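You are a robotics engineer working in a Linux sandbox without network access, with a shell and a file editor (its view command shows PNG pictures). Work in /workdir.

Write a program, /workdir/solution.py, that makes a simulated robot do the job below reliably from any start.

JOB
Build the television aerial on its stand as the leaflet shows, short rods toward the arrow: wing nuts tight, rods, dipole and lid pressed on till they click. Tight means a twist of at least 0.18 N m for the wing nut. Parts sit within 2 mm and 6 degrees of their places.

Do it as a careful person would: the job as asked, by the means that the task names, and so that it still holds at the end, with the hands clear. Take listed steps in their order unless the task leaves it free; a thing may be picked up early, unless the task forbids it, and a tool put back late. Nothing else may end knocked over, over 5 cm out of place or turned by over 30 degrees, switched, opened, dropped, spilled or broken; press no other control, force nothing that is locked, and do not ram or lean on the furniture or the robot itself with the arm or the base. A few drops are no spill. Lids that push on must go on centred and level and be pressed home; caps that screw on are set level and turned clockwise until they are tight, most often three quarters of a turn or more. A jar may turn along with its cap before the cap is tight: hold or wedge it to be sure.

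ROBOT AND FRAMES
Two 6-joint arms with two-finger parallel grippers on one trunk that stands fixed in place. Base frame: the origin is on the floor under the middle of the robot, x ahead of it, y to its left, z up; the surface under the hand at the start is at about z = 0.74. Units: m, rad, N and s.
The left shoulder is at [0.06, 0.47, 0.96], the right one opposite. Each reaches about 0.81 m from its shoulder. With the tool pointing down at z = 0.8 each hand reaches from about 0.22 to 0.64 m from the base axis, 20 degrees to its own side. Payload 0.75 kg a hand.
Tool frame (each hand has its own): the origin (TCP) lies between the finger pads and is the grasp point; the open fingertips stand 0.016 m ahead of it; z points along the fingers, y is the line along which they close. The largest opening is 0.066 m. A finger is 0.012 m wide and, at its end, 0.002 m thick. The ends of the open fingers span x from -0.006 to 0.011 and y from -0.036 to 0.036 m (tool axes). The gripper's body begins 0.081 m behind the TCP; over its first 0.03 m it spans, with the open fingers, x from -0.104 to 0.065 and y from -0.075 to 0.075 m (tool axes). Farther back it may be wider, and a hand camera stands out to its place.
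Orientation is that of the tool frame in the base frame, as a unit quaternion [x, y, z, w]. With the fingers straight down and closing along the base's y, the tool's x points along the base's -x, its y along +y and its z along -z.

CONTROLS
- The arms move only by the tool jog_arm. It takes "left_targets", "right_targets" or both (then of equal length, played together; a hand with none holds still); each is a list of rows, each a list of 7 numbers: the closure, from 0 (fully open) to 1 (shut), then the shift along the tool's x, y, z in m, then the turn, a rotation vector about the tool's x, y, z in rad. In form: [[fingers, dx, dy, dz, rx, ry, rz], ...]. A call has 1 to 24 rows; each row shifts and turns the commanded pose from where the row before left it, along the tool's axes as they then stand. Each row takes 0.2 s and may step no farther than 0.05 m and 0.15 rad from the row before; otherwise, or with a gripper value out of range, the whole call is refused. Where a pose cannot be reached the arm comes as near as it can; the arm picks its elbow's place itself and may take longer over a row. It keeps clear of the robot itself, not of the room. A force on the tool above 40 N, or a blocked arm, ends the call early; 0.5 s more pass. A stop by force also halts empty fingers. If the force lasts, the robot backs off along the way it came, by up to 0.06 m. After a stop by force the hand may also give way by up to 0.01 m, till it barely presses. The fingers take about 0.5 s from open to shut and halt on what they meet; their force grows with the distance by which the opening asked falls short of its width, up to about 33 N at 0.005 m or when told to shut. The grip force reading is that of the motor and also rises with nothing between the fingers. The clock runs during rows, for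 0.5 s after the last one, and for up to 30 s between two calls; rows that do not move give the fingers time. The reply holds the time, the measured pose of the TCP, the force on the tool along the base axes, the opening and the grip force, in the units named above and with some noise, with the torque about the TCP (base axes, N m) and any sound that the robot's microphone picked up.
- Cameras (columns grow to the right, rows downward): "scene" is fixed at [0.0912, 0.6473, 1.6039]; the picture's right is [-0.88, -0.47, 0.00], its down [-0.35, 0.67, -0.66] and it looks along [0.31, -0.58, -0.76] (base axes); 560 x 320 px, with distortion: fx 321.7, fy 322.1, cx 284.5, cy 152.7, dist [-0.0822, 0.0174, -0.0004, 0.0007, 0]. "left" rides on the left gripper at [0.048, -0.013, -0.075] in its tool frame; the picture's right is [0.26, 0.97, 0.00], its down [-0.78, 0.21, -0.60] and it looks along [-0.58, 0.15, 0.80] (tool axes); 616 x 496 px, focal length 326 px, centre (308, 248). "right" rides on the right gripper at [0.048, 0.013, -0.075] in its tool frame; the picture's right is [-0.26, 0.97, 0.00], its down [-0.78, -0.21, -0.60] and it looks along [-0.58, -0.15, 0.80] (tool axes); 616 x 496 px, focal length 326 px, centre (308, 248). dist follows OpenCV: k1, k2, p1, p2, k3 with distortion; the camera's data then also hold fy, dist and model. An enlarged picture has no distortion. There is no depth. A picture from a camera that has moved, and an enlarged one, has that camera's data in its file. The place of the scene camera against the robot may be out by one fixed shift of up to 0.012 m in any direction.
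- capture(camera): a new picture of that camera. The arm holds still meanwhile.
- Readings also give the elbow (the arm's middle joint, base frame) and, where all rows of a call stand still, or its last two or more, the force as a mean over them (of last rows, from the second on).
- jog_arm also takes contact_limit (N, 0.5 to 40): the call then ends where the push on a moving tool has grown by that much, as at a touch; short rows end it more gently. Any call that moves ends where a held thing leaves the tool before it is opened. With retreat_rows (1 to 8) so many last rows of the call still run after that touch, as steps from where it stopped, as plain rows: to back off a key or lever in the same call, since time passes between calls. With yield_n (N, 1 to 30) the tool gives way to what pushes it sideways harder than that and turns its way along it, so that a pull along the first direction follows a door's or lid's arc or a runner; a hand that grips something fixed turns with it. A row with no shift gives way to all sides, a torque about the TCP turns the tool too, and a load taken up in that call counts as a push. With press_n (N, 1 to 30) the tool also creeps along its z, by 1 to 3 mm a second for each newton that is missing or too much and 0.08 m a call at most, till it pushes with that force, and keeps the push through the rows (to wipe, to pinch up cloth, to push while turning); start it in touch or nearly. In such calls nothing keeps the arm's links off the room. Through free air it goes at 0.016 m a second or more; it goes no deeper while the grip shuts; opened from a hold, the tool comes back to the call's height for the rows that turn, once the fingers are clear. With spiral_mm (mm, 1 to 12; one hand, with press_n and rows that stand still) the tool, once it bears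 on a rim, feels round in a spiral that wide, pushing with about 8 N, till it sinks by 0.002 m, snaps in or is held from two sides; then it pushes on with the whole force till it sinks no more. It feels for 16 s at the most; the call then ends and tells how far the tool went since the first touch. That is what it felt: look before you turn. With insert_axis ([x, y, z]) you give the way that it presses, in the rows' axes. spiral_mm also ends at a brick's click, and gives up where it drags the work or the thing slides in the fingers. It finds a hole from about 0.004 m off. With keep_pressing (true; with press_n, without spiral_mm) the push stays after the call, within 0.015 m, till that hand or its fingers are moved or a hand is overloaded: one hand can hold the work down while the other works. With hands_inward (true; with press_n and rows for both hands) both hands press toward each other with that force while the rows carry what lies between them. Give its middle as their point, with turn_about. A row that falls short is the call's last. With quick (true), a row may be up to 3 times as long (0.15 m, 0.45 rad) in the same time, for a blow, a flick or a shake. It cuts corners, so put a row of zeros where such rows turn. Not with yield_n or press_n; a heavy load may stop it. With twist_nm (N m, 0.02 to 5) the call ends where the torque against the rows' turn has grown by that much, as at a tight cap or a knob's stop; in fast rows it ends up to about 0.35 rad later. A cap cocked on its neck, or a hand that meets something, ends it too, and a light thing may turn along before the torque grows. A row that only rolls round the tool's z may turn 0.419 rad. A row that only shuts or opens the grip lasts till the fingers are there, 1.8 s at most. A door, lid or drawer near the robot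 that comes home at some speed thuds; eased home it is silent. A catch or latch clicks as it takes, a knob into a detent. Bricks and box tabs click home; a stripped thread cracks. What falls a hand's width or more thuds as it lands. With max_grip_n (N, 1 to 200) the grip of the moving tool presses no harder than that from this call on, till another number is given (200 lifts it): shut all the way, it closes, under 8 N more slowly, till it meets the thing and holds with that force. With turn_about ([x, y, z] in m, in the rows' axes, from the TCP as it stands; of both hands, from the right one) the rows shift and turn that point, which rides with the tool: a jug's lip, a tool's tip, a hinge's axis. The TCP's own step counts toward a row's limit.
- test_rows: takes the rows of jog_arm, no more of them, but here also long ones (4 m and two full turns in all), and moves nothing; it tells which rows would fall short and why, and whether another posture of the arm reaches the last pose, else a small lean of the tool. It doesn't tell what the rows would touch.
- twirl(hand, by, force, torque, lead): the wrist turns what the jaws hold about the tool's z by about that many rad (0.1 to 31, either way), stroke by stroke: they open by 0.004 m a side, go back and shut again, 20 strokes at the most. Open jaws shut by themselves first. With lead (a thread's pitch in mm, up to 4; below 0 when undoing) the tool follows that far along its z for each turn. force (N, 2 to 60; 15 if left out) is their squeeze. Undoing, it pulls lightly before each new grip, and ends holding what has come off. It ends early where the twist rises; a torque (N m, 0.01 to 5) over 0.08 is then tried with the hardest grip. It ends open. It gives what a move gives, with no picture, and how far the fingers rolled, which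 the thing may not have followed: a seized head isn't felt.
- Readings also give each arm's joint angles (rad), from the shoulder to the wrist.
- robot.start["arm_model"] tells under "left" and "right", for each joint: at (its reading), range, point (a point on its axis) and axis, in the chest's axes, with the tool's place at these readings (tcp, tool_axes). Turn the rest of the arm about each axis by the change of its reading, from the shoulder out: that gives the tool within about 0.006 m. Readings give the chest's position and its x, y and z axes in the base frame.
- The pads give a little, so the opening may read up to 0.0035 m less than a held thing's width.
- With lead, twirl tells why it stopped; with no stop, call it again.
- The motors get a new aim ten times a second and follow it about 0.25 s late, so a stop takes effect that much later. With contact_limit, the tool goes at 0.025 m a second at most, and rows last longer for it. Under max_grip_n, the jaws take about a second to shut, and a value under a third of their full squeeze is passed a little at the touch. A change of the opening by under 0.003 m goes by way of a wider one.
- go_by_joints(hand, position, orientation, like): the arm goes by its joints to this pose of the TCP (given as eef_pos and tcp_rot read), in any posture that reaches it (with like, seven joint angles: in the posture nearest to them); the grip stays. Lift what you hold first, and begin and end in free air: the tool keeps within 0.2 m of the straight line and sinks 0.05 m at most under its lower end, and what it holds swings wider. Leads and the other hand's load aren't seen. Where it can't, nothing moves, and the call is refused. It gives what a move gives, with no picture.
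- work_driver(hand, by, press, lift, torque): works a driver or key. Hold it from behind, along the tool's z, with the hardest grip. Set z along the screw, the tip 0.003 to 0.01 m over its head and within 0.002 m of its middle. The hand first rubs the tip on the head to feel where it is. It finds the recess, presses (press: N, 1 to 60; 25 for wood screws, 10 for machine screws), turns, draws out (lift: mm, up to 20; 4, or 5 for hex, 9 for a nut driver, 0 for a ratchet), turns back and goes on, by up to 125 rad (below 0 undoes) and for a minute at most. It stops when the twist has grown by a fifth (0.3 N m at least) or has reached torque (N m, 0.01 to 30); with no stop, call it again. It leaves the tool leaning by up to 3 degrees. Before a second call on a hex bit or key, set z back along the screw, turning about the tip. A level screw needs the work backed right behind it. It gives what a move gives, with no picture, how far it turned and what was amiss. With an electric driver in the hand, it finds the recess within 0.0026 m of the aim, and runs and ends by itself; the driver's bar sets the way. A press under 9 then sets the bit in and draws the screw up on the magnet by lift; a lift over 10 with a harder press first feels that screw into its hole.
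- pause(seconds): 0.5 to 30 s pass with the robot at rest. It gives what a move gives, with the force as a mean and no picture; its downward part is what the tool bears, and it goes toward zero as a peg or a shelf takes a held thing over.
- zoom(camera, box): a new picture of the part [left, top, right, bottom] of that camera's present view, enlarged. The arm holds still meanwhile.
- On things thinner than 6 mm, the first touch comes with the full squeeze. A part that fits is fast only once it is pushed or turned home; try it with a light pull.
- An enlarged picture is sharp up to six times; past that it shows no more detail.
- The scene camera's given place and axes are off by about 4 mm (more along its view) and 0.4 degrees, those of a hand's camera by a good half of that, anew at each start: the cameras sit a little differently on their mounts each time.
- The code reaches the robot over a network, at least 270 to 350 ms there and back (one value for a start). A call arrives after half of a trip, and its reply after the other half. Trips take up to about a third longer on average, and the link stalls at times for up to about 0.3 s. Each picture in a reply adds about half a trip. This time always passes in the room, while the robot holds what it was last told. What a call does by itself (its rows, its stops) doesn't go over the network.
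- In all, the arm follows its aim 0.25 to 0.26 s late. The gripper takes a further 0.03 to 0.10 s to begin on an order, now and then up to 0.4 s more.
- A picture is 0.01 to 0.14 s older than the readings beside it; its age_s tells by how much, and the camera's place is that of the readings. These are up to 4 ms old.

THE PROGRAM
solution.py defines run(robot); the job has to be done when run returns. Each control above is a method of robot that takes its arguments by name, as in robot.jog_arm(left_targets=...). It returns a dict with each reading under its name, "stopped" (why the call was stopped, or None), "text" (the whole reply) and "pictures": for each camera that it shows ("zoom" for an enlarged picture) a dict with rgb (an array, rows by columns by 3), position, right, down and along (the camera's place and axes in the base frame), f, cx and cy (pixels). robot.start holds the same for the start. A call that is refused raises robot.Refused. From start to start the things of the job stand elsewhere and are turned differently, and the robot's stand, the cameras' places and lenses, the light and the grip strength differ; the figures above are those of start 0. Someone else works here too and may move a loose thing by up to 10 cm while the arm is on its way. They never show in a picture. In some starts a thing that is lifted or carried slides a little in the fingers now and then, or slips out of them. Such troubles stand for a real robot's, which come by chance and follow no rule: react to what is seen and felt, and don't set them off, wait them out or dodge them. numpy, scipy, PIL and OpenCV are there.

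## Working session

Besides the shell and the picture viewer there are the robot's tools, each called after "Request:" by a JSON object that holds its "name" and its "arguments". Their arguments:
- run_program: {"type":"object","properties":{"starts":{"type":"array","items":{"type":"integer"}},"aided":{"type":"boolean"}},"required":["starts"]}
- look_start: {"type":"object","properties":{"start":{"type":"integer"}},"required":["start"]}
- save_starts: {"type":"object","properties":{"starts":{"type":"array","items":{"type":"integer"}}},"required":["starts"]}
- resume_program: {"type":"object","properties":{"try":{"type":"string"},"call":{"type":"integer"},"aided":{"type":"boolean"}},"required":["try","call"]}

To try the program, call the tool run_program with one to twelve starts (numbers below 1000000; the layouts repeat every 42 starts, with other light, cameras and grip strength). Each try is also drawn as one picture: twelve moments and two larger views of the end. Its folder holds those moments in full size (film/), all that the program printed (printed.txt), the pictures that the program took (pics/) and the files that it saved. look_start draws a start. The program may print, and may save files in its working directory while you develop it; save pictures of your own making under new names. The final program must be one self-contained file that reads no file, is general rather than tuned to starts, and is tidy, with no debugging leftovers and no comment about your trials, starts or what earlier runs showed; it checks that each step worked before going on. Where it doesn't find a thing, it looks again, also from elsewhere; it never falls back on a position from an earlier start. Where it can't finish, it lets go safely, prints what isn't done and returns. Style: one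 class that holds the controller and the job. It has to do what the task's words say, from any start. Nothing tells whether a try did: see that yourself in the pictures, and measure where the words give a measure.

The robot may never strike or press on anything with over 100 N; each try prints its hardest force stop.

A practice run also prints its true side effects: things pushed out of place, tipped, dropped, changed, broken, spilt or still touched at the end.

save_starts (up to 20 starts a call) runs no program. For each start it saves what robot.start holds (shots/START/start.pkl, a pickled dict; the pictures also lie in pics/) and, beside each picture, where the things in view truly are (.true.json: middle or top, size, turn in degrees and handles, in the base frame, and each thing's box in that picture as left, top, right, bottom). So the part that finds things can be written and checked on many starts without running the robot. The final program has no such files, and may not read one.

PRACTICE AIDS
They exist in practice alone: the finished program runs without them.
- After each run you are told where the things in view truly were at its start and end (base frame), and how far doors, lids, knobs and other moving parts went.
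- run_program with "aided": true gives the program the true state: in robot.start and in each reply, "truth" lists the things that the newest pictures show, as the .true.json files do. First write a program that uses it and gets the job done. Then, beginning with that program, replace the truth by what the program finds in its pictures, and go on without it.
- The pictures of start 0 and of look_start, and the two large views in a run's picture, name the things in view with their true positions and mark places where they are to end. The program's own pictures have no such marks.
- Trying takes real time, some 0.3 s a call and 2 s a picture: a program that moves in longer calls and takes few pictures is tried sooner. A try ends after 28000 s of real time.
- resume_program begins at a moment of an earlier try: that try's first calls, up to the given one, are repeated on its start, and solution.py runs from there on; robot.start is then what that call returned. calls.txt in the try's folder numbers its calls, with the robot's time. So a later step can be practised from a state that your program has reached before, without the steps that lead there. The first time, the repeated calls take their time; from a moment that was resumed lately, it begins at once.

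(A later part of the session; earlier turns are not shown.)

```bash
cd /workdir; cat src/e_plan.py src/g_plan.py
```

```text
# ---------------------------------------------------------------- room for the hand
BODY = assemble(box(-16, 26, -77, 77, -96, -70) + box(24, 68, -26, 26, -92, -66) + box(-35, 32, -30, 30, -215, -60)
                + box(-114, -33, -24, 24, -143, -98))
ROBOT = np.array([(x, y, 0.835) for x in (0.08, 0.13, 0.175) for y in np.arange(-0.7, 0.7, 0.01)]
                 + [(0.06 + 0.07 * np.cos(a), y + 0.07 * np.sin(a), z) for y in (-0.47, 0.47)
                    for a in np.arange(-2, 2.1, 0.25) for z in np.arange(0.85, 1.0, 0.015)])
EASEL = np.array([(0.2 + 0.35 * z, y, z) for y in np.arange(-0.25, 0.25, 0.012) for z in np.arange(0, 0.24, 0.015)])
PARKED = np.array([-0.1, -0.15, 1.55, 0, 1.65, 0])


def surface_points(shape):
    """Points along the edges and across the faces of a shape's solids."""
    points = []
    for solid in shape.solids:
        on = np.abs(solid.corners @ solid.planes[:, :3].T - solid.planes[:, 3]) < 1e-6
        for (a, faces_a), (b, faces_b) in itertools.combinations(zip(solid.corners, on), 2):
            if (faces_a & faces_b).any():
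                points.append(np.linspace(a, b, int(norm(a - b) / 0.004) + 2))
    points = np.vstack(points)
    return points[np.unique(np.round(points / 0.002), axis=0, return_index=True)[1]]


CLOUDS = {kind: surface_points(shape) for kind, shape in SHAPES.items()}


def distance(shape, points, far=0.03):
    """About how far the nearest of the points is from a shape, in its frame; far at the most."""
    low, high = shape.corners.min(0) - far, shape.corners.max(0) + far
    points = points[((points > low) & (points < high)).all(1)]
    return float((shape.planes[..., :3] @ points.T - shape.planes[..., 3:]).max(1).min(initial=far))


def lowest(shape, T):
    return float((shape.corners @ T[2, :3]).min() + T[2, 3])


def fingertips_low(T, width):
    return min(lowest(FINGERS[s], T @ shift(y=s * width / 2)) for s in (-1, 1))


def hand_room(T, width, points):
    """The room that the hand has to spare among the points; the body needs more of it than the fingers."""
    p = move(inv(T), points)
    body = min(distance(BODY, p), lowest(BODY, T) - MAT)
    p[:, 1] = np.abs(p[:, 1]) - width / 2
    return min(distance(FINGERS[1], p) - 0.001, (body - 0.005) / 2)


def arm_room(hand, q, points):
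    wrist, elbow = links(hand, q)[0][[4, 2], :3, 3]
    p = points[points[:, 2] > min(wrist[2], elbow[2]) - 0.07] - elbow
    along = wrist - elbow
    aside = p - np.outer(np.clip(p @ along / (along @ along), 0, 1), along)
    return float(np.linalg.norm(aside, axis=1).min(initial=1)) - 0.04


def lean(T):
    """How far the fingers are from pointing down."""
    return np.pi - tilt(T)


def strain(q, T):
    """How poor a posture is for fine work: a stretched arm, a leaning hand, joints near their ends."""
    if q is None or q[2] < 0.56 or lean(T) > 72 * DEG:
        return np.inf
    ends = np.maximum(0.3 - np.minimum(q - LOWEST, HIGHEST - q), 0)
    return (max(1.1 - q[2], 0) / 0.3) ** 2 + (lean(T) / (35 * DEG)) ** 2 + 10 * float(ends @ ends) + 0.1 * q[3] ** 2


# ---------------------------------------------------------------- how the parts can be held, and where they go
def grips(point, width, yaw=0, fits=True, cost=0.0, pitches=range(-48, 49, 8), rolls=(0,), depth=5.0):
    """Ways to pinch a point of a part (mm and degrees), the fingertips at most depth below it. With those that fit, it can be mounted."""
    found = []
    for flip, pitch, roll in itertools.product((0, 180), pitches, rolls):
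        R = tool_axes((yaw + flip) * DEG, pitch * DEG, roll * DEG)
        G = frame(R, np.array(point) * MM - R @ PAD)
        too_deep = (point[2] - depth) * MM - fingertips_low(G, width * MM) if fits else 0
        found.append(Rec(G=lifted(G, max(too_deep, 0)), width=width * MM, fits=fits, cost=cost))
    return found


def pinches(point, width, axis):
    """Ways from all round to pinch a point of a part along one of its axes, for a part that has fallen over."""
    pitches = [pitch for pitch in range(-180, 180, 15) if abs(pitch) > 48 or axis == 'z']
    return grips(point, width, 90 * (axis == 'x'), False, 0.5, pitches, (90 * (axis == 'z'),))


ALL_ROUND = range(-180, 180, 15)
ROD_GRIPS = grips((0, 0, 18.5), 14, 90, depth=7) + [grip for y in (-24, 24) for grip in (
    grips((0, y, 16), 9.7, 90, cost=2.0, pitches=range(-32, 33, 16), rolls=(-15, 0, 15), depth=8)
    + grips((0, y, 16), 9.7, 90, False, 0.5, pitches=(-24, 0, 24), rolls=[r for r in ALL_ROUND if abs(r) > 15]))]
GRIPS = {
    'boom': grips((8, 0, 8.5), 15, depth=6) + pinches((8, 0, 7.5), 15, 'z'),
    'clamp': grips((0, 0, 7.5), 22.2) + pinches((0, 0, 6), 12, 'z') + [
        grip for x in (-29, 29) for grip in grips((x, 0, 7.5), 22.2, fits=False, cost=0.7) + pinches((x, 0, 6), 22.2, 'y')],
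    'nut': grips((0, 0, 5), 14.5, depth=3.8) + grips((0, 0, 12), 32, 90, False, 0.5, ALL_ROUND) + pinches((0, 0, 4.5), 14.5, 'y'),
    'bracket': grips((-4.5, 0, 21), 14.8) + grips((19.5, 0, 53), 14.8, cost=0.7) + [
        grip for x, top in STEPS[1:] for grip in pinches((x, 0, top - 6), 14.8, 'y') + pinches((x + 3, 0, top - 6), 12, 'z')]
        + grips((43.4, 0, 87), 24, 90, False, 0.5, ALL_ROUND),
    'dipole': grips((0, 0, 20), 44.6, 90, depth=3.5) + grips((0, 0, 20), 54, cost=0.5, depth=3.7)
        + pinches((0, 0, 18.4), 44.6, 'x') + pinches((0, 0, 18.4), 54, 'y') + pinches((14, 9.5, 14), 28, 'z') + pinches((-14, 9.5, 14), 28, 'z'),
    'balun': grips((0, 0, 15), 16, 90, depth=6) + grips((0, 0, 15), 21.2, depth=6)
        + pinches((0, 0, 11), 16, 'x') + pinches((0, 0, 11), 21.2, 'y') + pinches((0, 0, 0.6), 28, 'x') + pinches((0, 0, 0.6), 38, 'y'),
    'lid': grips((0, 0, 14), 44, 90, depth=7) + grips((0, 0, 14), 54, cost=0.5, depth=7)
        + pinches((0, 0, 12), 44, 'x') + pinches((0, 0, 12), 54, 'y'),
    **dict.fromkeys(ROD_LENGTHS, ROD_GRIPS)}
MIDDLES = {'stand': (0, 0, 10), 'boom': (13, 0, 7.5), 'clamp': (0, 0, 7.5), 'nut': (0, 0, 7), 'bracket': (8, 0, 34), 'dipole': (0, 0, 18), 'balun': (0, 0, 7),
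           'lid': (0, 0, 15), **dict.fromkeys(ROD_LENGTHS, (0, 0, 15))}
SMALL = ('clamp', 'nut', 'balun', 'lid')
STROKE, CLEAR, DRIVE, CLENCH = np.pi + 0.65, 0.042, 0.017, 0.0135


def resting(kind, R):
    """The pose into which a part falls when it is let go on a level surface (z = 0), turned by R."""
    corners = SHAPES[kind].corners - np.array(MIDDLES[kind]) * MM
    for size in (0.05, 0.01, 0.002):
        tips = np.array([np.eye(3)] + [turn(size * axis) for axis in spokes(UP, 16)[:16]])
        rolls = np.array([turn(size * axis) for axis in np.vstack([np.eye(3), -np.eye(3)])])
        for _ in range(200):
            ways = np.vstack([tips @ R, R @ rolls])
            best = np.argmax((ways[:, 2] @ corners.T).min(1) - 1e-7 * (np.arange(len(ways)) > 0))
            R = ways[best]
            if not best:
                break
    return grounded(kind, R)


def grounded(kind, R):
    return lifted(frame(R), -lowest(SHAPES[kind], frame(R)))


def righting(kind, G, width):
    """The ways to set a part that is held so down on z = 0, first those in which it falls least and ends most nearly upright."""
    upright, middle = grounded(kind, np.eye(3)), np.append(np.array(MIDDLES[kind]) * MM, 1)
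    options = [Rec(held=upright, lands=upright, cost=lean(G))] if lean(G) < 48.5 * DEG else []
    for bearing, drop in itertools.product(() if options else np.arange(8) * np.pi / 4, (0, 0.012)):
        turns = {slant: ry(slant) @ rz(bearing) @ DOWN @ G[:3, :3].T for slant in np.arange(10, 71, 5) * DEG}
        for slant in sorted(turns, key=lambda slant: -turns[slant][2, 2]):
            held = lifted(grounded(kind, turns[slant]), drop)
            if lowest(BODY, held @ G) > 0.007 and fingertips_low(held @ G, width + 0.008) > 0.001 and (held - upright)[2] @ middle < 0.04:
                lands = max((resting(kind, ry(error) @ turns[slant]) for error in (-6 * DEG, 3 * DEG)), key=tilt)
                cost = 8 * tilt(lands) + 2 * tilt(inv(lands) @ held) + (held - lands)[2] @ middle / 0.006 + slant
                options.append(Rec(held=held, lands=lands, cost=cost))
                break
    return sorted(options, key=lambda option: option.cost)


def leaflet_step(kind, on, x, z, first, turns=2, thread=0.0):
    """A part's seat (mm) on another, how far above it they first meet, in how many ways it can be turned there,
    and how far it is screwed down from there."""
    seats = [frame(rz(2 * np.pi * k / turns), (x * MM, 0, z * MM)) for k in range(turns)]
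    return Rec(kind=kind, on=on, seats=seats, first=first * MM, thread=thread * MM, clicks=kind in ('dipole', 'lid', *ROD_LENGTHS))


LEAFLET = [leaflet_step(*entry) for entry in (
    ('boom', 'stand', -10.1, 85.8, 26.2, 1), ('clamp', 'boom', 0, 6, 11.2),
    ('nut', 'boom', -25, 23.6, 2.6, 18, 5.6), ('nut', 'boom', 25, 23.6, 2.6, 18, 5.6),
    ('bracket', 'boom', -220.5, 5.5, 13, 1), ('nut', 'boom', -265, 25.4, 2.6, 18, 6.9),
    ('dipole', 'boom', -125, 0.2, 14.8), ('balun', 'dipole', 0, 22, 8), ('lid', 'dipole', 0, 22, 6),
    *[('reflector', 'bracket', x, top - 9.1, 9.1) for x, top in STEPS],
    *[(kind, 'boom', x, 5.9, 9.1) for kind, places in (('red', (-68, 70)), ('yellow', (125, 180)), ('green', (235, 290))) for x in places])]


def effort(hand, T):
    return strain(inverse(hand, T, 0.04), T)


def posture_cost(hand, T, width, points, rise=0.008):
    """How hard it is to work with the tool at T, to come to it along the fingers and to rise from it."""
    cost = effort(hand, T)
    if cost == np.inf or inverse(hand, lifted(T, rise), 0.02) is None or inverse(hand, backed(T, 0.05), 0.02) is None:
        return np.inf
    near = points[np.abs(points - backed(T, 0.06)[:3, 3]).max(1) < 0.17]
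    room = np.inf
    for U in (T, backed(T, 0.02), backed(T, 0.045), lifted(T, rise)):
        room = min(room, hand_room(U, width, near))
        if room < 0:
            return np.inf
    if arm_room(hand, inverse(hand, T), points) < 0.005:
        return np.inf
    return cost + 2 * max(1 - room / 0.003, 0)


def pick_option(hand, grip, kind, T, points, skews=((0, 0),)):
    """The best way to take a part that lies at T with this grip, the jaws twisted and tipped by one of the skews (degrees)."""
    plain, best = T @ grip.G, None
    if lean(plain) > 53 * DEG or norm(plain[:2, 3] - SHOULDER[hand][:2]) > 0.76:
        return None
    floor, own, pad = max(lowest(SHAPES[kind], T), TABLE), move(T, CLOUDS[kind]), move(plain, PAD)
    for twist, tip in skews:
        cost = grip.cost + abs(twist) / 12 + abs(tip) / 8
        tool = turned(turned(plain, tip * DEG * np.cross(plain[:3, 1], UP), pad), twist * DEG * UP, pad) if twist or tip else plain
        if cost + effort(hand, tool) >= (best.cost if best else np.inf):
            continue
        p = move(inv(tool), own)
        between = np.abs(p[(np.abs(p[:, 0] - PAD[0]) < 0.007) & (np.abs(p[:, 2] - 0.008) < 0.008), 1])
        width = max(grip.width, 2 * between.max(initial=0)) if twist or tip else grip.width
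        for gap, more in ((0.007, 0), (0.011, 0.2), (0.004, 0.8)):
            opening = min(width + 2 * gap, OPENING)
            higher = max(floor + 0.0012 - fingertips_low(tool, opening), 0)
            if higher < (0.005 if tip else 0.003):
                total = cost + more + posture_cost(hand, lifted(tool, higher), opening, np.vstack([points, own]))
                if total < (best.cost if best else np.inf):
                    best = Rec(cost=total, hand=hand, grip=grip, G=inv(T) @ lifted(tool, higher), opening=opening, skew=(twist, tip), stage=None)
                    break
    return best


def transfer_picks(kind, T, points, skewed=False):
    """All the ways to take a part that lies at T; the skewed ones meet a small part at a slant."""
    skews = list(itertools.product((0, 12, -12, 24, -24, 36, -36, 48, -48), (0, 8, -8, 16, -16, 24, -24)))[1:] if skewed else [(0, 0)]
    if kind in SMALL or not skewed:
        for grip in sorted(GRIPS[kind], key=lambda grip: lean(T @ grip.G)):
            yield from filter(None, (pick_option(hand, grip, kind, T, points, skews) for hand in HANDS))


def easiest_pick(kind, T, points):
    """The cost of the easiest way to take a part, or of the first that is easy enough."""
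    least = np.inf
    for option in itertools.chain(transfer_picks(kind, T, points), transfer_picks(kind, T, points, True)):
        least = min(least, option.cost)
        if least < 2:
            break
    return least


def seat_option(hand, G, width, step, fixture, points):
    """The cost and the seat that suit a part held so best."""
    ranked = sorted((effort(hand, fixture @ seat @ G), k) for k, seat in enumerate(step.seats) if lean(G) < 53 * DEG)
    costs = [(posture_cost(hand, fixture @ step.seats[k] @ G, width + 0.007, points, step.first + 0.008), k)
             for cost, k in ranked[:4] if cost < np.inf]
    cost, k = min(costs, default=(np.inf, 0))
    return cost, step.seats[k]


def direct_way(kind, T, points, seatings):
    """The best pick of a part at T after which it can be mounted at once."""
    best = None
    for seating in seatings:
        if best and seating.cost + seating.grip.cost >= best.cost:
            break
        option = pick_option(seating.hand, seating.grip, kind, T, points, [(0, 0), (10, 0), (-10, 0)][:3 if kind in SMALL else 1])
        if option and (best is None or option.cost + seating.cost < best.cost):
            best = option
            best.cost += seating.cost
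    return best


def rolled(T, angle):
    """The tool's pose when the middle of the fingers is on the axis of T and they are rolled about it."""
    return T @ frame(rz(angle)) @ shift(x=-PAD[0])


def turning_way(hand, seat, points):
    """The best posture for spinning a nut down to its seat by rolling the wrist: the joints at the middle of a stroke."""
    near, best = points[np.abs(points - seat).max(1) < 0.25], None
    rolls = np.arange(-11, 12) * STROKE / 15
    for slant, bearing in [(0, 0)] + list(itertools.product(np.arange(5, 31, 5) * DEG, np.arange(12) * 30 * DEG)):
        R = rz(bearing) @ ry(slant) @ DOWN
        for higher in (0, 0.003):
            tips = max(0.002 + 0.023 * math.sin(slant), 0.007) + higher
            T = frame(R, seat + 0.014 * UP - (0.0157 - (0.014 - tips) / math.cos(slant)) * R[:, 2])
            q = inverse(hand, T, -0.2)
            if q is None:
                continue
            q[5] = 0
            T = forward(hand, q)
            cost = effort(hand, T) + (slant / 0.3) ** 2 + higher / 0.01
            if cost >= (best.cost if best else np.inf) or inverse(hand, backed(T, 0.04), 0.02) is None or arm_room(hand, q, points) < 0.005:
                continue
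            rooms = np.array([hand_room(rolled(T, roll), CLEAR, near) for roll in rolls])
            for k in range(len(rolls) - 15):
                total, middle = cost + 3 * max(1 - rooms[k:k + 16].min() / 0.003, 0) ** 2, (rolls[k] + rolls[k + 15]) / 2
                if total + 0.1 * abs(middle) < (best.cost if best else np.inf):
                    best = Rec(cost=total + 0.1 * abs(middle), hand=hand, T=T @ frame(rz(middle)), room=rooms[k:k + 16].min())
    return best

    # ---- planning
    def layout(self):
        """Each part's kind and pose."""
        return {name: (node.kind, self.pose(name)) for name, node in self.nodes.items() if node.kind}

    def loose(self, kind):
        """The parts of a kind whose place is known and that are yet to be mounted."""
        return [name for name, node in self.nodes.items() if node.kind == kind and name not in self.mounted]

    def obstacles(self, layout, without=None):
        return np.vstack([ROBOT] + [move(T, CLOUDS[kind]) for name, (kind, T) in layout.items() if name != without])

    def foresee(self, index, name):
        """The obstacles as they will be when a step's turn has come for a part, and the pose of what it goes on."""
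        layout, used = self.layout(), {name, *self.mounted}
        del layout[name]
        for k in range(len(self.mounted), index):
            step = self.steps[k]
            other = step.kind if step.kind in SINGLE else k
            if other != name:
                layout[other] = (step.kind, layout[step.on][1] @ step.seats[0])
        return self.obstacles(layout), layout[self.steps[index].on][1]

    def seatings(self, step, fixture, points):
        """The hands and grips with which a step can be done, the best first."""
        options = [Rec(hand=hand, grip=grip, cost=1.5 * seat_option(hand, grip.G, grip.width, step, fixture, points)[0])
                   for hand in HANDS for grip in GRIPS[step.kind] if grip.fits]
        return sorted([o for o in options if o.cost < np.inf], key=lambda o: o.cost + o.grip.cost)

    def free_spots(self, points):
        """Places on the mat, each with its distance to the nearest thing that stands there or hangs over it."""
        spots = move(self.pose('mat'), np.array([(x, y, 0) for x in np.arange(-0.15, 0.16, 0.025) for y in np.arange(-0.4, 0.41, 0.025)]))
        clear = cKDTree(points[:, :2]).query(spots[:, :2])[0]
        return spots[clear > 0.022], clear[clear > 0.022]

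    def on_mat(self, kind, T):
        """Whether a part at T has its foot on the mat and keeps off the leaflet behind it."""
        corners = move(inv(self.pose('mat')) @ T, SHAPES[kind].corners)
        foot = corners[corners[:, 2] < corners[:, 2].min() + 0.002]
        return (np.abs(foot[:, :2]) < MAT_SIZE / 2 - 0.015).all() and np.abs(corners[:, 0]).max() < MAT_SIZE[0] / 2 + 0.01

    def staging(self, kind, hand, G, width, now, then, seatings):
        """Where and how to set a held part down, the more upright the better."""
        stages = (self.stage_for(kind, hand, G, width, way, now, then, seatings) for way in righting(kind, G, width)[:3])
        return next(filter(None, stages), None)

    def stage_for(self, kind, hand, G, width, setting, now, then, seatings):
        """Where to set a held part down so that it is easy to take up again, if possible straight for its step.

        now and then are the obstacles at the two times."""
        held, lands = setting.held, setting.lands
        spots, clear = self.free_spots(np.vstack([now, then]))
        stretch = {h: (np.maximum(np.linalg.norm(spots[:, :2] - SHOULDER[h][:2], axis=1) - 0.5, 0) / 0.06) ** 2 for h in HANDS}
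        anyhow = [Rec(hand=hand, grip=grip, cost=5.0) for grip in sorted(GRIPS[kind], key=lambda grip: lean(lands @ grip.G))[:16]]
        for takers in ([seatings[:12]] if seatings and tilt(lands) < 0.1 else []) + [anyhow]:
            rank = stretch[hand] + np.min([stretch[s.hand] for s in takers[:6]], 0) + np.maximum(0.06 - clear, 0) / 0.02
            found = []
            for k in np.argsort(rank)[:70]:
                near = [p[np.abs(p - spots[k]).max(1) < 0.32] for p in (now, then)]
                stages = [frame(rz(a), spots[k]) for a in heading(self.pose('mat')) + np.arange(12) * 30 * DEG]
                stages = [S for S in stages if self.on_mat(kind, S @ lands)]
                rough = [effort(hand, S @ held @ G) + min(s.cost + effort(s.hand, S @ lands @ s.grip.G) for s in takers) for S in stages]
                for cost, S in sorted(zip(rough, stages), key=lambda item: item[0])[:5]:
                    room = min(distance(SHAPES[kind], move(inv(S @ lands), p)) for p in near) if cost < np.inf else 0
                    cost = posture_cost(hand, S @ held @ G, width + 0.008, near[0]) if room > 0.012 else np.inf
                    way = direct_way(kind, S @ lands, near[1], takers) if cost < np.inf else None
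                    if way:
                        found.append(Rec(cost=setting.cost + cost + way.cost + (0.03 - room) / 0.01 + 0.3 * rank[k], T=S @ held, lands=S @ lands))
                        break
                if len(found) == 4:
                    break
            if found:
                return min(found, key=lambda o: o.cost)
        return None

    def staged_way(self, kind, T, now, then, seatings):
        """The best pick of a part at T for setting it down at a better place."""
        picks, found = list(transfer_picks(kind, T, now)), []
        picks = picks or list(transfer_picks(kind, T, now, skewed=True))
        righted = lambda option: min((way.cost for way in righting(kind, option.G, option.grip.width)), default=np.inf)
        for option in sorted(sorted(picks, key=lambda o: o.cost)[:40], key=lambda o: o.cost + righted(o))[:6]:
            stage = self.staging(kind, option.hand, option.G, option.grip.width, now, then, seatings)
            if stage:
                found.append(Rec(**{**vars(option), 'cost': option.cost + stage.cost + 3, 'stage': stage}))
            if len(found) == 2:
                break
        return min(found, key=lambda o: o.cost, default=None)

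    def best_way(self, step):
        """The part to take next for a step, and how: straight to its seat, or to a better place first."""
        layout, names = self.layout(), self.loose(step.kind)
        points = {name: self.obstacles(layout, name) for name in names}
        seatings = self.seatings(step, layout[step.on][1], points[names[0]] if len(names) == 1 else self.obstacles(layout))
        ways = {name: direct_way(step.kind, layout[name][1], points[name], seatings) for name in names}
        for name in sorted(names, key=lambda n: tilt(layout[n][1])):
            if min(way.cost if way else np.inf for way in ways.values()) > seatings[0].cost + 7 + 3 * self.transfers:
                staged = self.staged_way(step.kind, layout[name][1], points[name], points[name], seatings)
                ways[name] = min(filter(None, (ways[name], staged)), key=lambda way: way.cost, default=None)
        return min(((name, way) for name, way in ways.items() if way), key=lambda item: item[1].cost, default=(names[0], None))

    def clearing(self, name, taken):
        """How to move a part aside now, if it will be hard to reach once the part that is to be taken has been mounted."""
        step, layout = self.steps[len(self.mounted)], self.layout()
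        kind, T = layout[name]
        after = {**layout, taken: (step.kind, layout[step.on][1] @ step.seats[0])}
        if distance(SHAPES[step.kind], move(inv(after[taken][1]) @ T, CLOUDS[kind]), 0.2) >= 0.2:
            return None
        later = easiest_pick(kind, T, self.obstacles(after, name))
        now = self.obstacles(layout, name)
        if later < 3 or easiest_pick(kind, T, now) > min(later - 1, 20):
            return None
        index = max(k for k, s in enumerate(self.steps) if s.kind == kind)
        then, fixture = self.foresee(index, name)
        return self.staged_way(kind, T, now, then, self.seatings(self.steps[index], fixture, then))
```

```bash
cd /workdir; cat src/c_parts.py src/z_dev.py; cat dev/story.sh
```

```text
def legs(length, height):
    """The two legs of a clip, which straddle the boom."""
    return [p for s in (-1, 1) for p in prism([(s * 11.1, 0), (s * 9.7, 0), (s * 7.9, 1.6), (s * 7.9, height), (s * 11.1, height)],
                                              -length, length, 'x', w=0.6)]


def stud(x, foot, top):
    return tube((x, 0, foot), (x, 0, top - 1), 2.8, ends=(0.5, 0)) + ring((x, 0, top), 2.0, rim=True)


def rod_shape(half):
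    return (box(-7, 7, -11.1, 11.1, 9.1, 23, 1.3, w=2) + legs(7, 9.1)
            + [p for s in (-1, 1) for p in tube((0, s * 11.1, 16), (0, s * half, 16), 4.7, ends=(1, 2), vague=1.2)])


def stand_shape():
    arrow = [(89.6, -9.2), (124.6, -9.2), (124.6, -22.4), (155, 0), (124.6, 22.4), (124.6, 9.2), (89.6, 9.2)]
    return (box(-170, 170, -42.5, 42.5, 0, 8.5, 2) + tube((-10.1, 0, 8.5), (-10.1, 0, 79.8), 12.4, ends=(0.5, 0))
            + box(-50.2, 30, -13.3, 13.3, 79.8, 85.8, 1.8) + stud(-35.1, 85.8, 112) + stud(14.9, 85.8, 112)
            + outline([(x, y, 8.6) for x, y in arrow]))


def boom_shape(sides=1.0):
    holes = [ring((x, 0, 15), 3.35 if abs(x) == 25 else 2.37, w=3) for x in (-125, -68, -25, 25, 70, 125, 180, 235, 290)]
    ends = [outline([(x, -7.5, 15), (x, 7.5, 15)]) for x in (-279.5, 305.5)] if sides < 1 else []
    return box(-279.5, 305.5, -7.5, 7.5, 0, 15, w=sides) + stud(-265, 15, 28) + sum(holes + ends, [])


def clamp_shape():
    return (box(-37.5, 37.5, -11.1, 11.1, 9, 12) + box(-37.5, 37.5, -11.1, -7.9, 0, 9) + box(-37.5, 37.5, 7.9, 11.1, 0, 9)
            + [p for x in (-25, 25) for p in ring((x, 0, 12), 3.7, w=2) + ring((x, 0, 9), 3.7, (0, 0, -1), 2)])


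def nut_shape():
    wing = [(5.3, 0), (12.25, 4.5), (16, 12.2), (14.5, 19), (9.35, 19), (5.3, 9.5)]
    return (tube((0, 0, 0), (0, 0, 9), 7.26) + ring((0, 0, 9), 3.3) + ring((0, 0, 0), 3.3, (0, 0, -1))
            + [p for s in (-1, 1) for p in prism([(s * x, z) for x, z in wing], -1.5, 1.5, 'y')])


def bracket_shape():
    pieces = box(-24.6, 25.4, -7.4, 7.4, 9.5, 13) + ring((-44.5, 0, 13), 3.5, w=2)
    for x0, x1 in ((-55.5, -24.6), (25.4, 43.3)):
        pieces += box(x0, x1, -11, 11, 9.5, 13) + box(x0, x1, -11, -8.1, 0, 9.5) + box(x0, x1, 8.1, 11, 0, 9.5)
    for x, top in STEPS:
        pieces += box(x - 12, x + 12, -7.4, 7.4, top - 12, top) + ring((x, 0, top), 2.4, w=2)
        if top > 25:
            pieces += box(x - 12, x - 7, -7, 7, 13, top - 12)
    return pieces


def dipole_shape():
    pieces = (box(-22.3, 22.3, -27, 27, 14.8, 22, 2.7) + box(-18.5, 18.5, -23.5, 23.5, 22, 28) + legs(20, 14.8)
              + outline([(14.5, 19.5, 28), (-14.5, 19.5, 28), (-14.5, -19.5, 28), (14.5, -19.5, 28)]))
    for s in (-1, 1):
        bow = [(16.45 * np.cos(a), s * (108 + 16.45 * np.sin(a)), 17.25) for a in np.linspace(0, np.pi, 5)]
        path = [(16.45, s * 27, 17.25)] + bow + [(-16.45, s * 27, 17.25)]
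        for a, b in zip(path, path[1:]):
            pieces += tube(a, b, 2.85, ends=(0, 0), vague=0.6)
    return pieces


def balun_shape():
    return box(-14, 14, -19, 19, 0, 1.3) + box(-8, 8, -10.6, 10.6, -2, 20, 3.4) + ring((0, 14.2, 1.5), 3) + ring((0, -14.2, 1.5), 3)


def lid_shape():
    return box(-22, 22, -27, 27, 0, 24, 1) + outline([(x, y, 0) for x, y in ((19, 24), (-19, 24), (-19, -24), (19, -24))], (0, 0, -1))


def finger_shape(s, apart=0.0):
    """A finger in the tool's frame, on side s and that many mm from the middle."""
    tip, root, knuckle, carrier = [(x0, x1, s * (apart + y0), s * (apart + y1), z) for x0, x1, y0, y1, z in (
        (-1.5, 8.6, 0.2, 1.7, 15.7), (-17.5, 17.5, 4.5, 22.2, -30), (-27, 29, 3, 25, -42), (-33, 29, 4, 25, -62))]
    return loft(tip, root) + loft(root, knuckle, w=0) + loft(knuckle, carrier, w=0)


STEPS = ((-4.5, 25), (19.5, 59), (43.4, 93))
ROD_LENGTHS = {'reflector': 139, 'red': 84, 'yellow': 74, 'green': 64}
SHAPES = {kind: assemble(pieces) for kind, pieces in {
    'stand': stand_shape(), 'boom': boom_shape(), 'clamp': clamp_shape(), 'nut': nut_shape(), 'bracket': bracket_shape(),
    'dipole': dipole_shape(), 'balun': balun_shape(), 'lid': lid_shape(),
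    **{kind: rod_shape(half) for kind, half in ROD_LENGTHS.items()}}.items()}
FINGERS = {s: assemble(finger_shape(s)) for s in (-1, 1)}
TABLE, MAT, MAT_SIZE = 0.740, 0.747, np.array([0.36, 0.9])
MAT_SHAPE = assemble(box(-180, 180, -450, 450, -2, 0))
SINGLE = ('stand', 'boom', 'clamp', 'bracket', 'dipole', 'balun', 'lid')



# ================= development only
import pickle, os, json, time, sys, traceback
np.set_printoptions(precision=2, suppress=True, linewidth=200)
KINDS = {'aerial stand': 'stand', 'aerial boom': 'boom', 'boom clamp': 'clamp', 'reflector bracket': 'bracket', 'balun board': 'balun', 'wing nut': 'nut',
         'folded dipole': 'dipole', 'dipole lid': 'lid', 'reflector rod': 'reflector', 'long director rod': 'red', 'medium director rod': 'yellow', 'short director rod': 'green'}
def log(*a):
    with open('log.txt', 'a') as f: print(f'[{Spy.count}]', *a, file=f)
def mm(x): return (np.array(x) / [MM, MM, MM, DEG, DEG, DEG]).round(1)
def brief(T): return f'{(T[:3,3]*1e3).round(1)} yaw {heading(T)/DEG:.1f} up {(T[:3,2]/DEG).round(1)[:2]}'
class Spy:
    count = 0; limit = 1e9
    def __init__(s, robot): s.r = robot; s.start = robot.start; s.Refused = robot.Refused
    def __getattr__(s, name):
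        f = getattr(s.r, name)
        def g(**k):
            r = f(**k); Spy.count += 1
            if r.get('time_s', 0) > Spy.limit: raise SystemExit('time limit')
            extra = [l for l in r['text'].split('\n') if not l.startswith(('time_s', 'left_', 'right_', 'chest', 'truth', 'left joints', 'right joints', 'stops so far'))] if name not in ('capture', 'zoom') else [l for l in r['text'].split('\n') if 'heard' in l]
            if r.get('stopped') or extra: log('   reply', name, r.get('stopped'), [e for e in extra if e])
            with open('trace.txt', 'a') as t: print(Spy.count, name, {a: (len(v) if 'targets' in a else v) for a, v in k.items() if a not in ('like', 'position', 'orientation')}, r.get('time_s'), *[r.get(h + x) for h in HANDS if h in str(k) for x in ('_eef_pos', '_joint angles', '_force', '_ft_torque', '_gripper_width')], file=t)
            if 'truth' in r: Spy.truth = r['truth']
            return r
        return g
def overlay(view, items):
    im = ((view.rgb[..., ::-1] / 255.) ** 0.7 * 255).astype(np.uint8).copy() if not hasattr(view, 'im') else view.im
    for shape, C, bl, col in items:
        s = samples(view, shape, C, bl, 500)
        if len(s.p):
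            for x, y in np.rint(image_edges(view, C, s)[0]).astype(int): im[y, x] = col
    view.im = im
    return im
def trace_fit(self, view, name, found, good, wide, shape):
    if not hasattr(view, 'n'):
        view.n = Spy.count; os.makedirs('fit', exist_ok=True)
    if good or not name.startswith('nut'):
        C = found.C if found else inv(self.pose(view.camera)) @ self.pose(name.strip('+'))
        cv2.imwrite(f'fit/{view.n:04d}.jpg', overlay(view, [(shape, C, self.blockers(view, self.mounted if '+' in name else [name]), ((255, 0, 255) if wide else (255, 255, 0) if '+' in name else (0, 255, 255)) if good else (0, 0, 255))]), [1, 93])
    log('  wide' if wide else '  fit', name, 'none' if not found else f'{"ok" if good else "BAD"} score {found.score:.2f} odd {found.odd:.1f} share {found.share:.2f} away {mm(found.away)}')
AerialBuilder.trace_fit = trace_fit
def checkpoint(self, tag):
    os.makedirs('state', exist_ok=True)
    d = {k: v for k, v in vars(self).items() if k != 'robot'}; d['_start'] = self.robot.start; d['_count'] = Spy.count
    pickle.dump(d, open(f'state/{Spy.count:04d}_{tag}.pkl', 'wb')); log('CHECKPOINT', tag, 't', self.reply['time_s'], 'cpu', round(time.process_time()), 'wall', time.strftime('%H:%M:%S'))
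AerialBuilder.checkpoint = checkpoint
def revive(robot, path):
    d = pickle.load(open(path, 'rb')); b = AerialBuilder.__new__(AerialBuilder)
    spy = Spy(robot); spy.start = d.pop('_start'); Spy.count = d.pop('_count'); vars(b).update(d); b.robot = spy
    return b
def begin(robot):
    if robot.start.get('time_s', 1) > 0 or 'left_eef_pos' not in robot.start:
        paths = open('/workdir/src/resume.txt').read().strip().split('\n')
        gap = lambda p: abs(pickle.load(open(p, 'rb'))['reply']['time_s'] - robot.start.get('time_s', 0))
        return revive(robot, min(paths, key=gap))
    return AerialBuilder(Spy(robot))
def true_pose(t):
    kind = KINDS[t['name']]; c = SHAPES[kind].corners; mid = (c.min(0) + c.max(0)) / 2
    if kind == 'balun': mid[2] = 0.01
    return kind, frame(rz(t['yaw'] * DEG), t['centre']) @ shift(*-mid)
def from_truth(self, things):
    n = {}
    for t in things:
        kind, T = true_pose(t); n[kind] = n.get(kind, 0) + 1
        self.add(f'{kind} {n[kind]}' if kind in ('nut', *ROD_LENGTHS) else kind, None, T, spread(1, 1, 0.5, 0.2, 0.2, 0.6), kind=kind)
def show_truth(self, hand, *kinds, above=0.):
    if 'truth' not in self.robot.start: return
    r = self.robot.capture(camera='scene')
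    for t in ([] if 'truth' not in r else r['truth']['things'] if isinstance(r['truth'], dict) else r['truth']):
        if KINDS.get(t['name']) in kinds and t['centre'][2] > above: log('   TRUTH', {k: v for k, v in t.items() if k not in ('box', 'size')})

def state(b, hand, tag=''):
    r = b.reply
    log(tag, 'F', r[hand + '_force'], 'M', r[hand + '_ft_torque'], 'w', r[hand + '_gripper_width'], r[hand + '_gripper_force'], 'lag', ((b.q[hand] - b.aim[hand]) * 1e3).round(0), 'tool', (b.pose(hand)[:3, 3] * 1e3).round(1))

def dump_views(self, views):
    pickle.dump(dict(shots=[dict(rgb=v.rgb, f=v.f, c=v.c, hand=v.hand, q=v.q, width=v.width, close=v.close, truth=[]) for v in views], start=self.robot.start), open('survey.pkl', 'wb'))
AerialBuilder.dump_views = dump_views
#!/bin/bash
# story.sh RUN [from to]: the main events of a run
grep -E "WAY|CLEARING|take |CHECKPOINT|SETBACK|PECK|NUT|SCREW|PLACED|accepted|reply|GAVE|mount |LAYOUT" runs/$1/log.txt | sed -E 's/ cpu [0-9]+ wall [0-9:]+//; s/CHECKPOINT/CP/; s/ \[.stopped in row.*//; s/; the commanded pose is now the measured one//' | awk -v a=${2:-0} -v b=${3:-99999} '{n=substr($1,2)+0; if(n>=a && n<=b) print}' | cut -c1-${W:-150}
```

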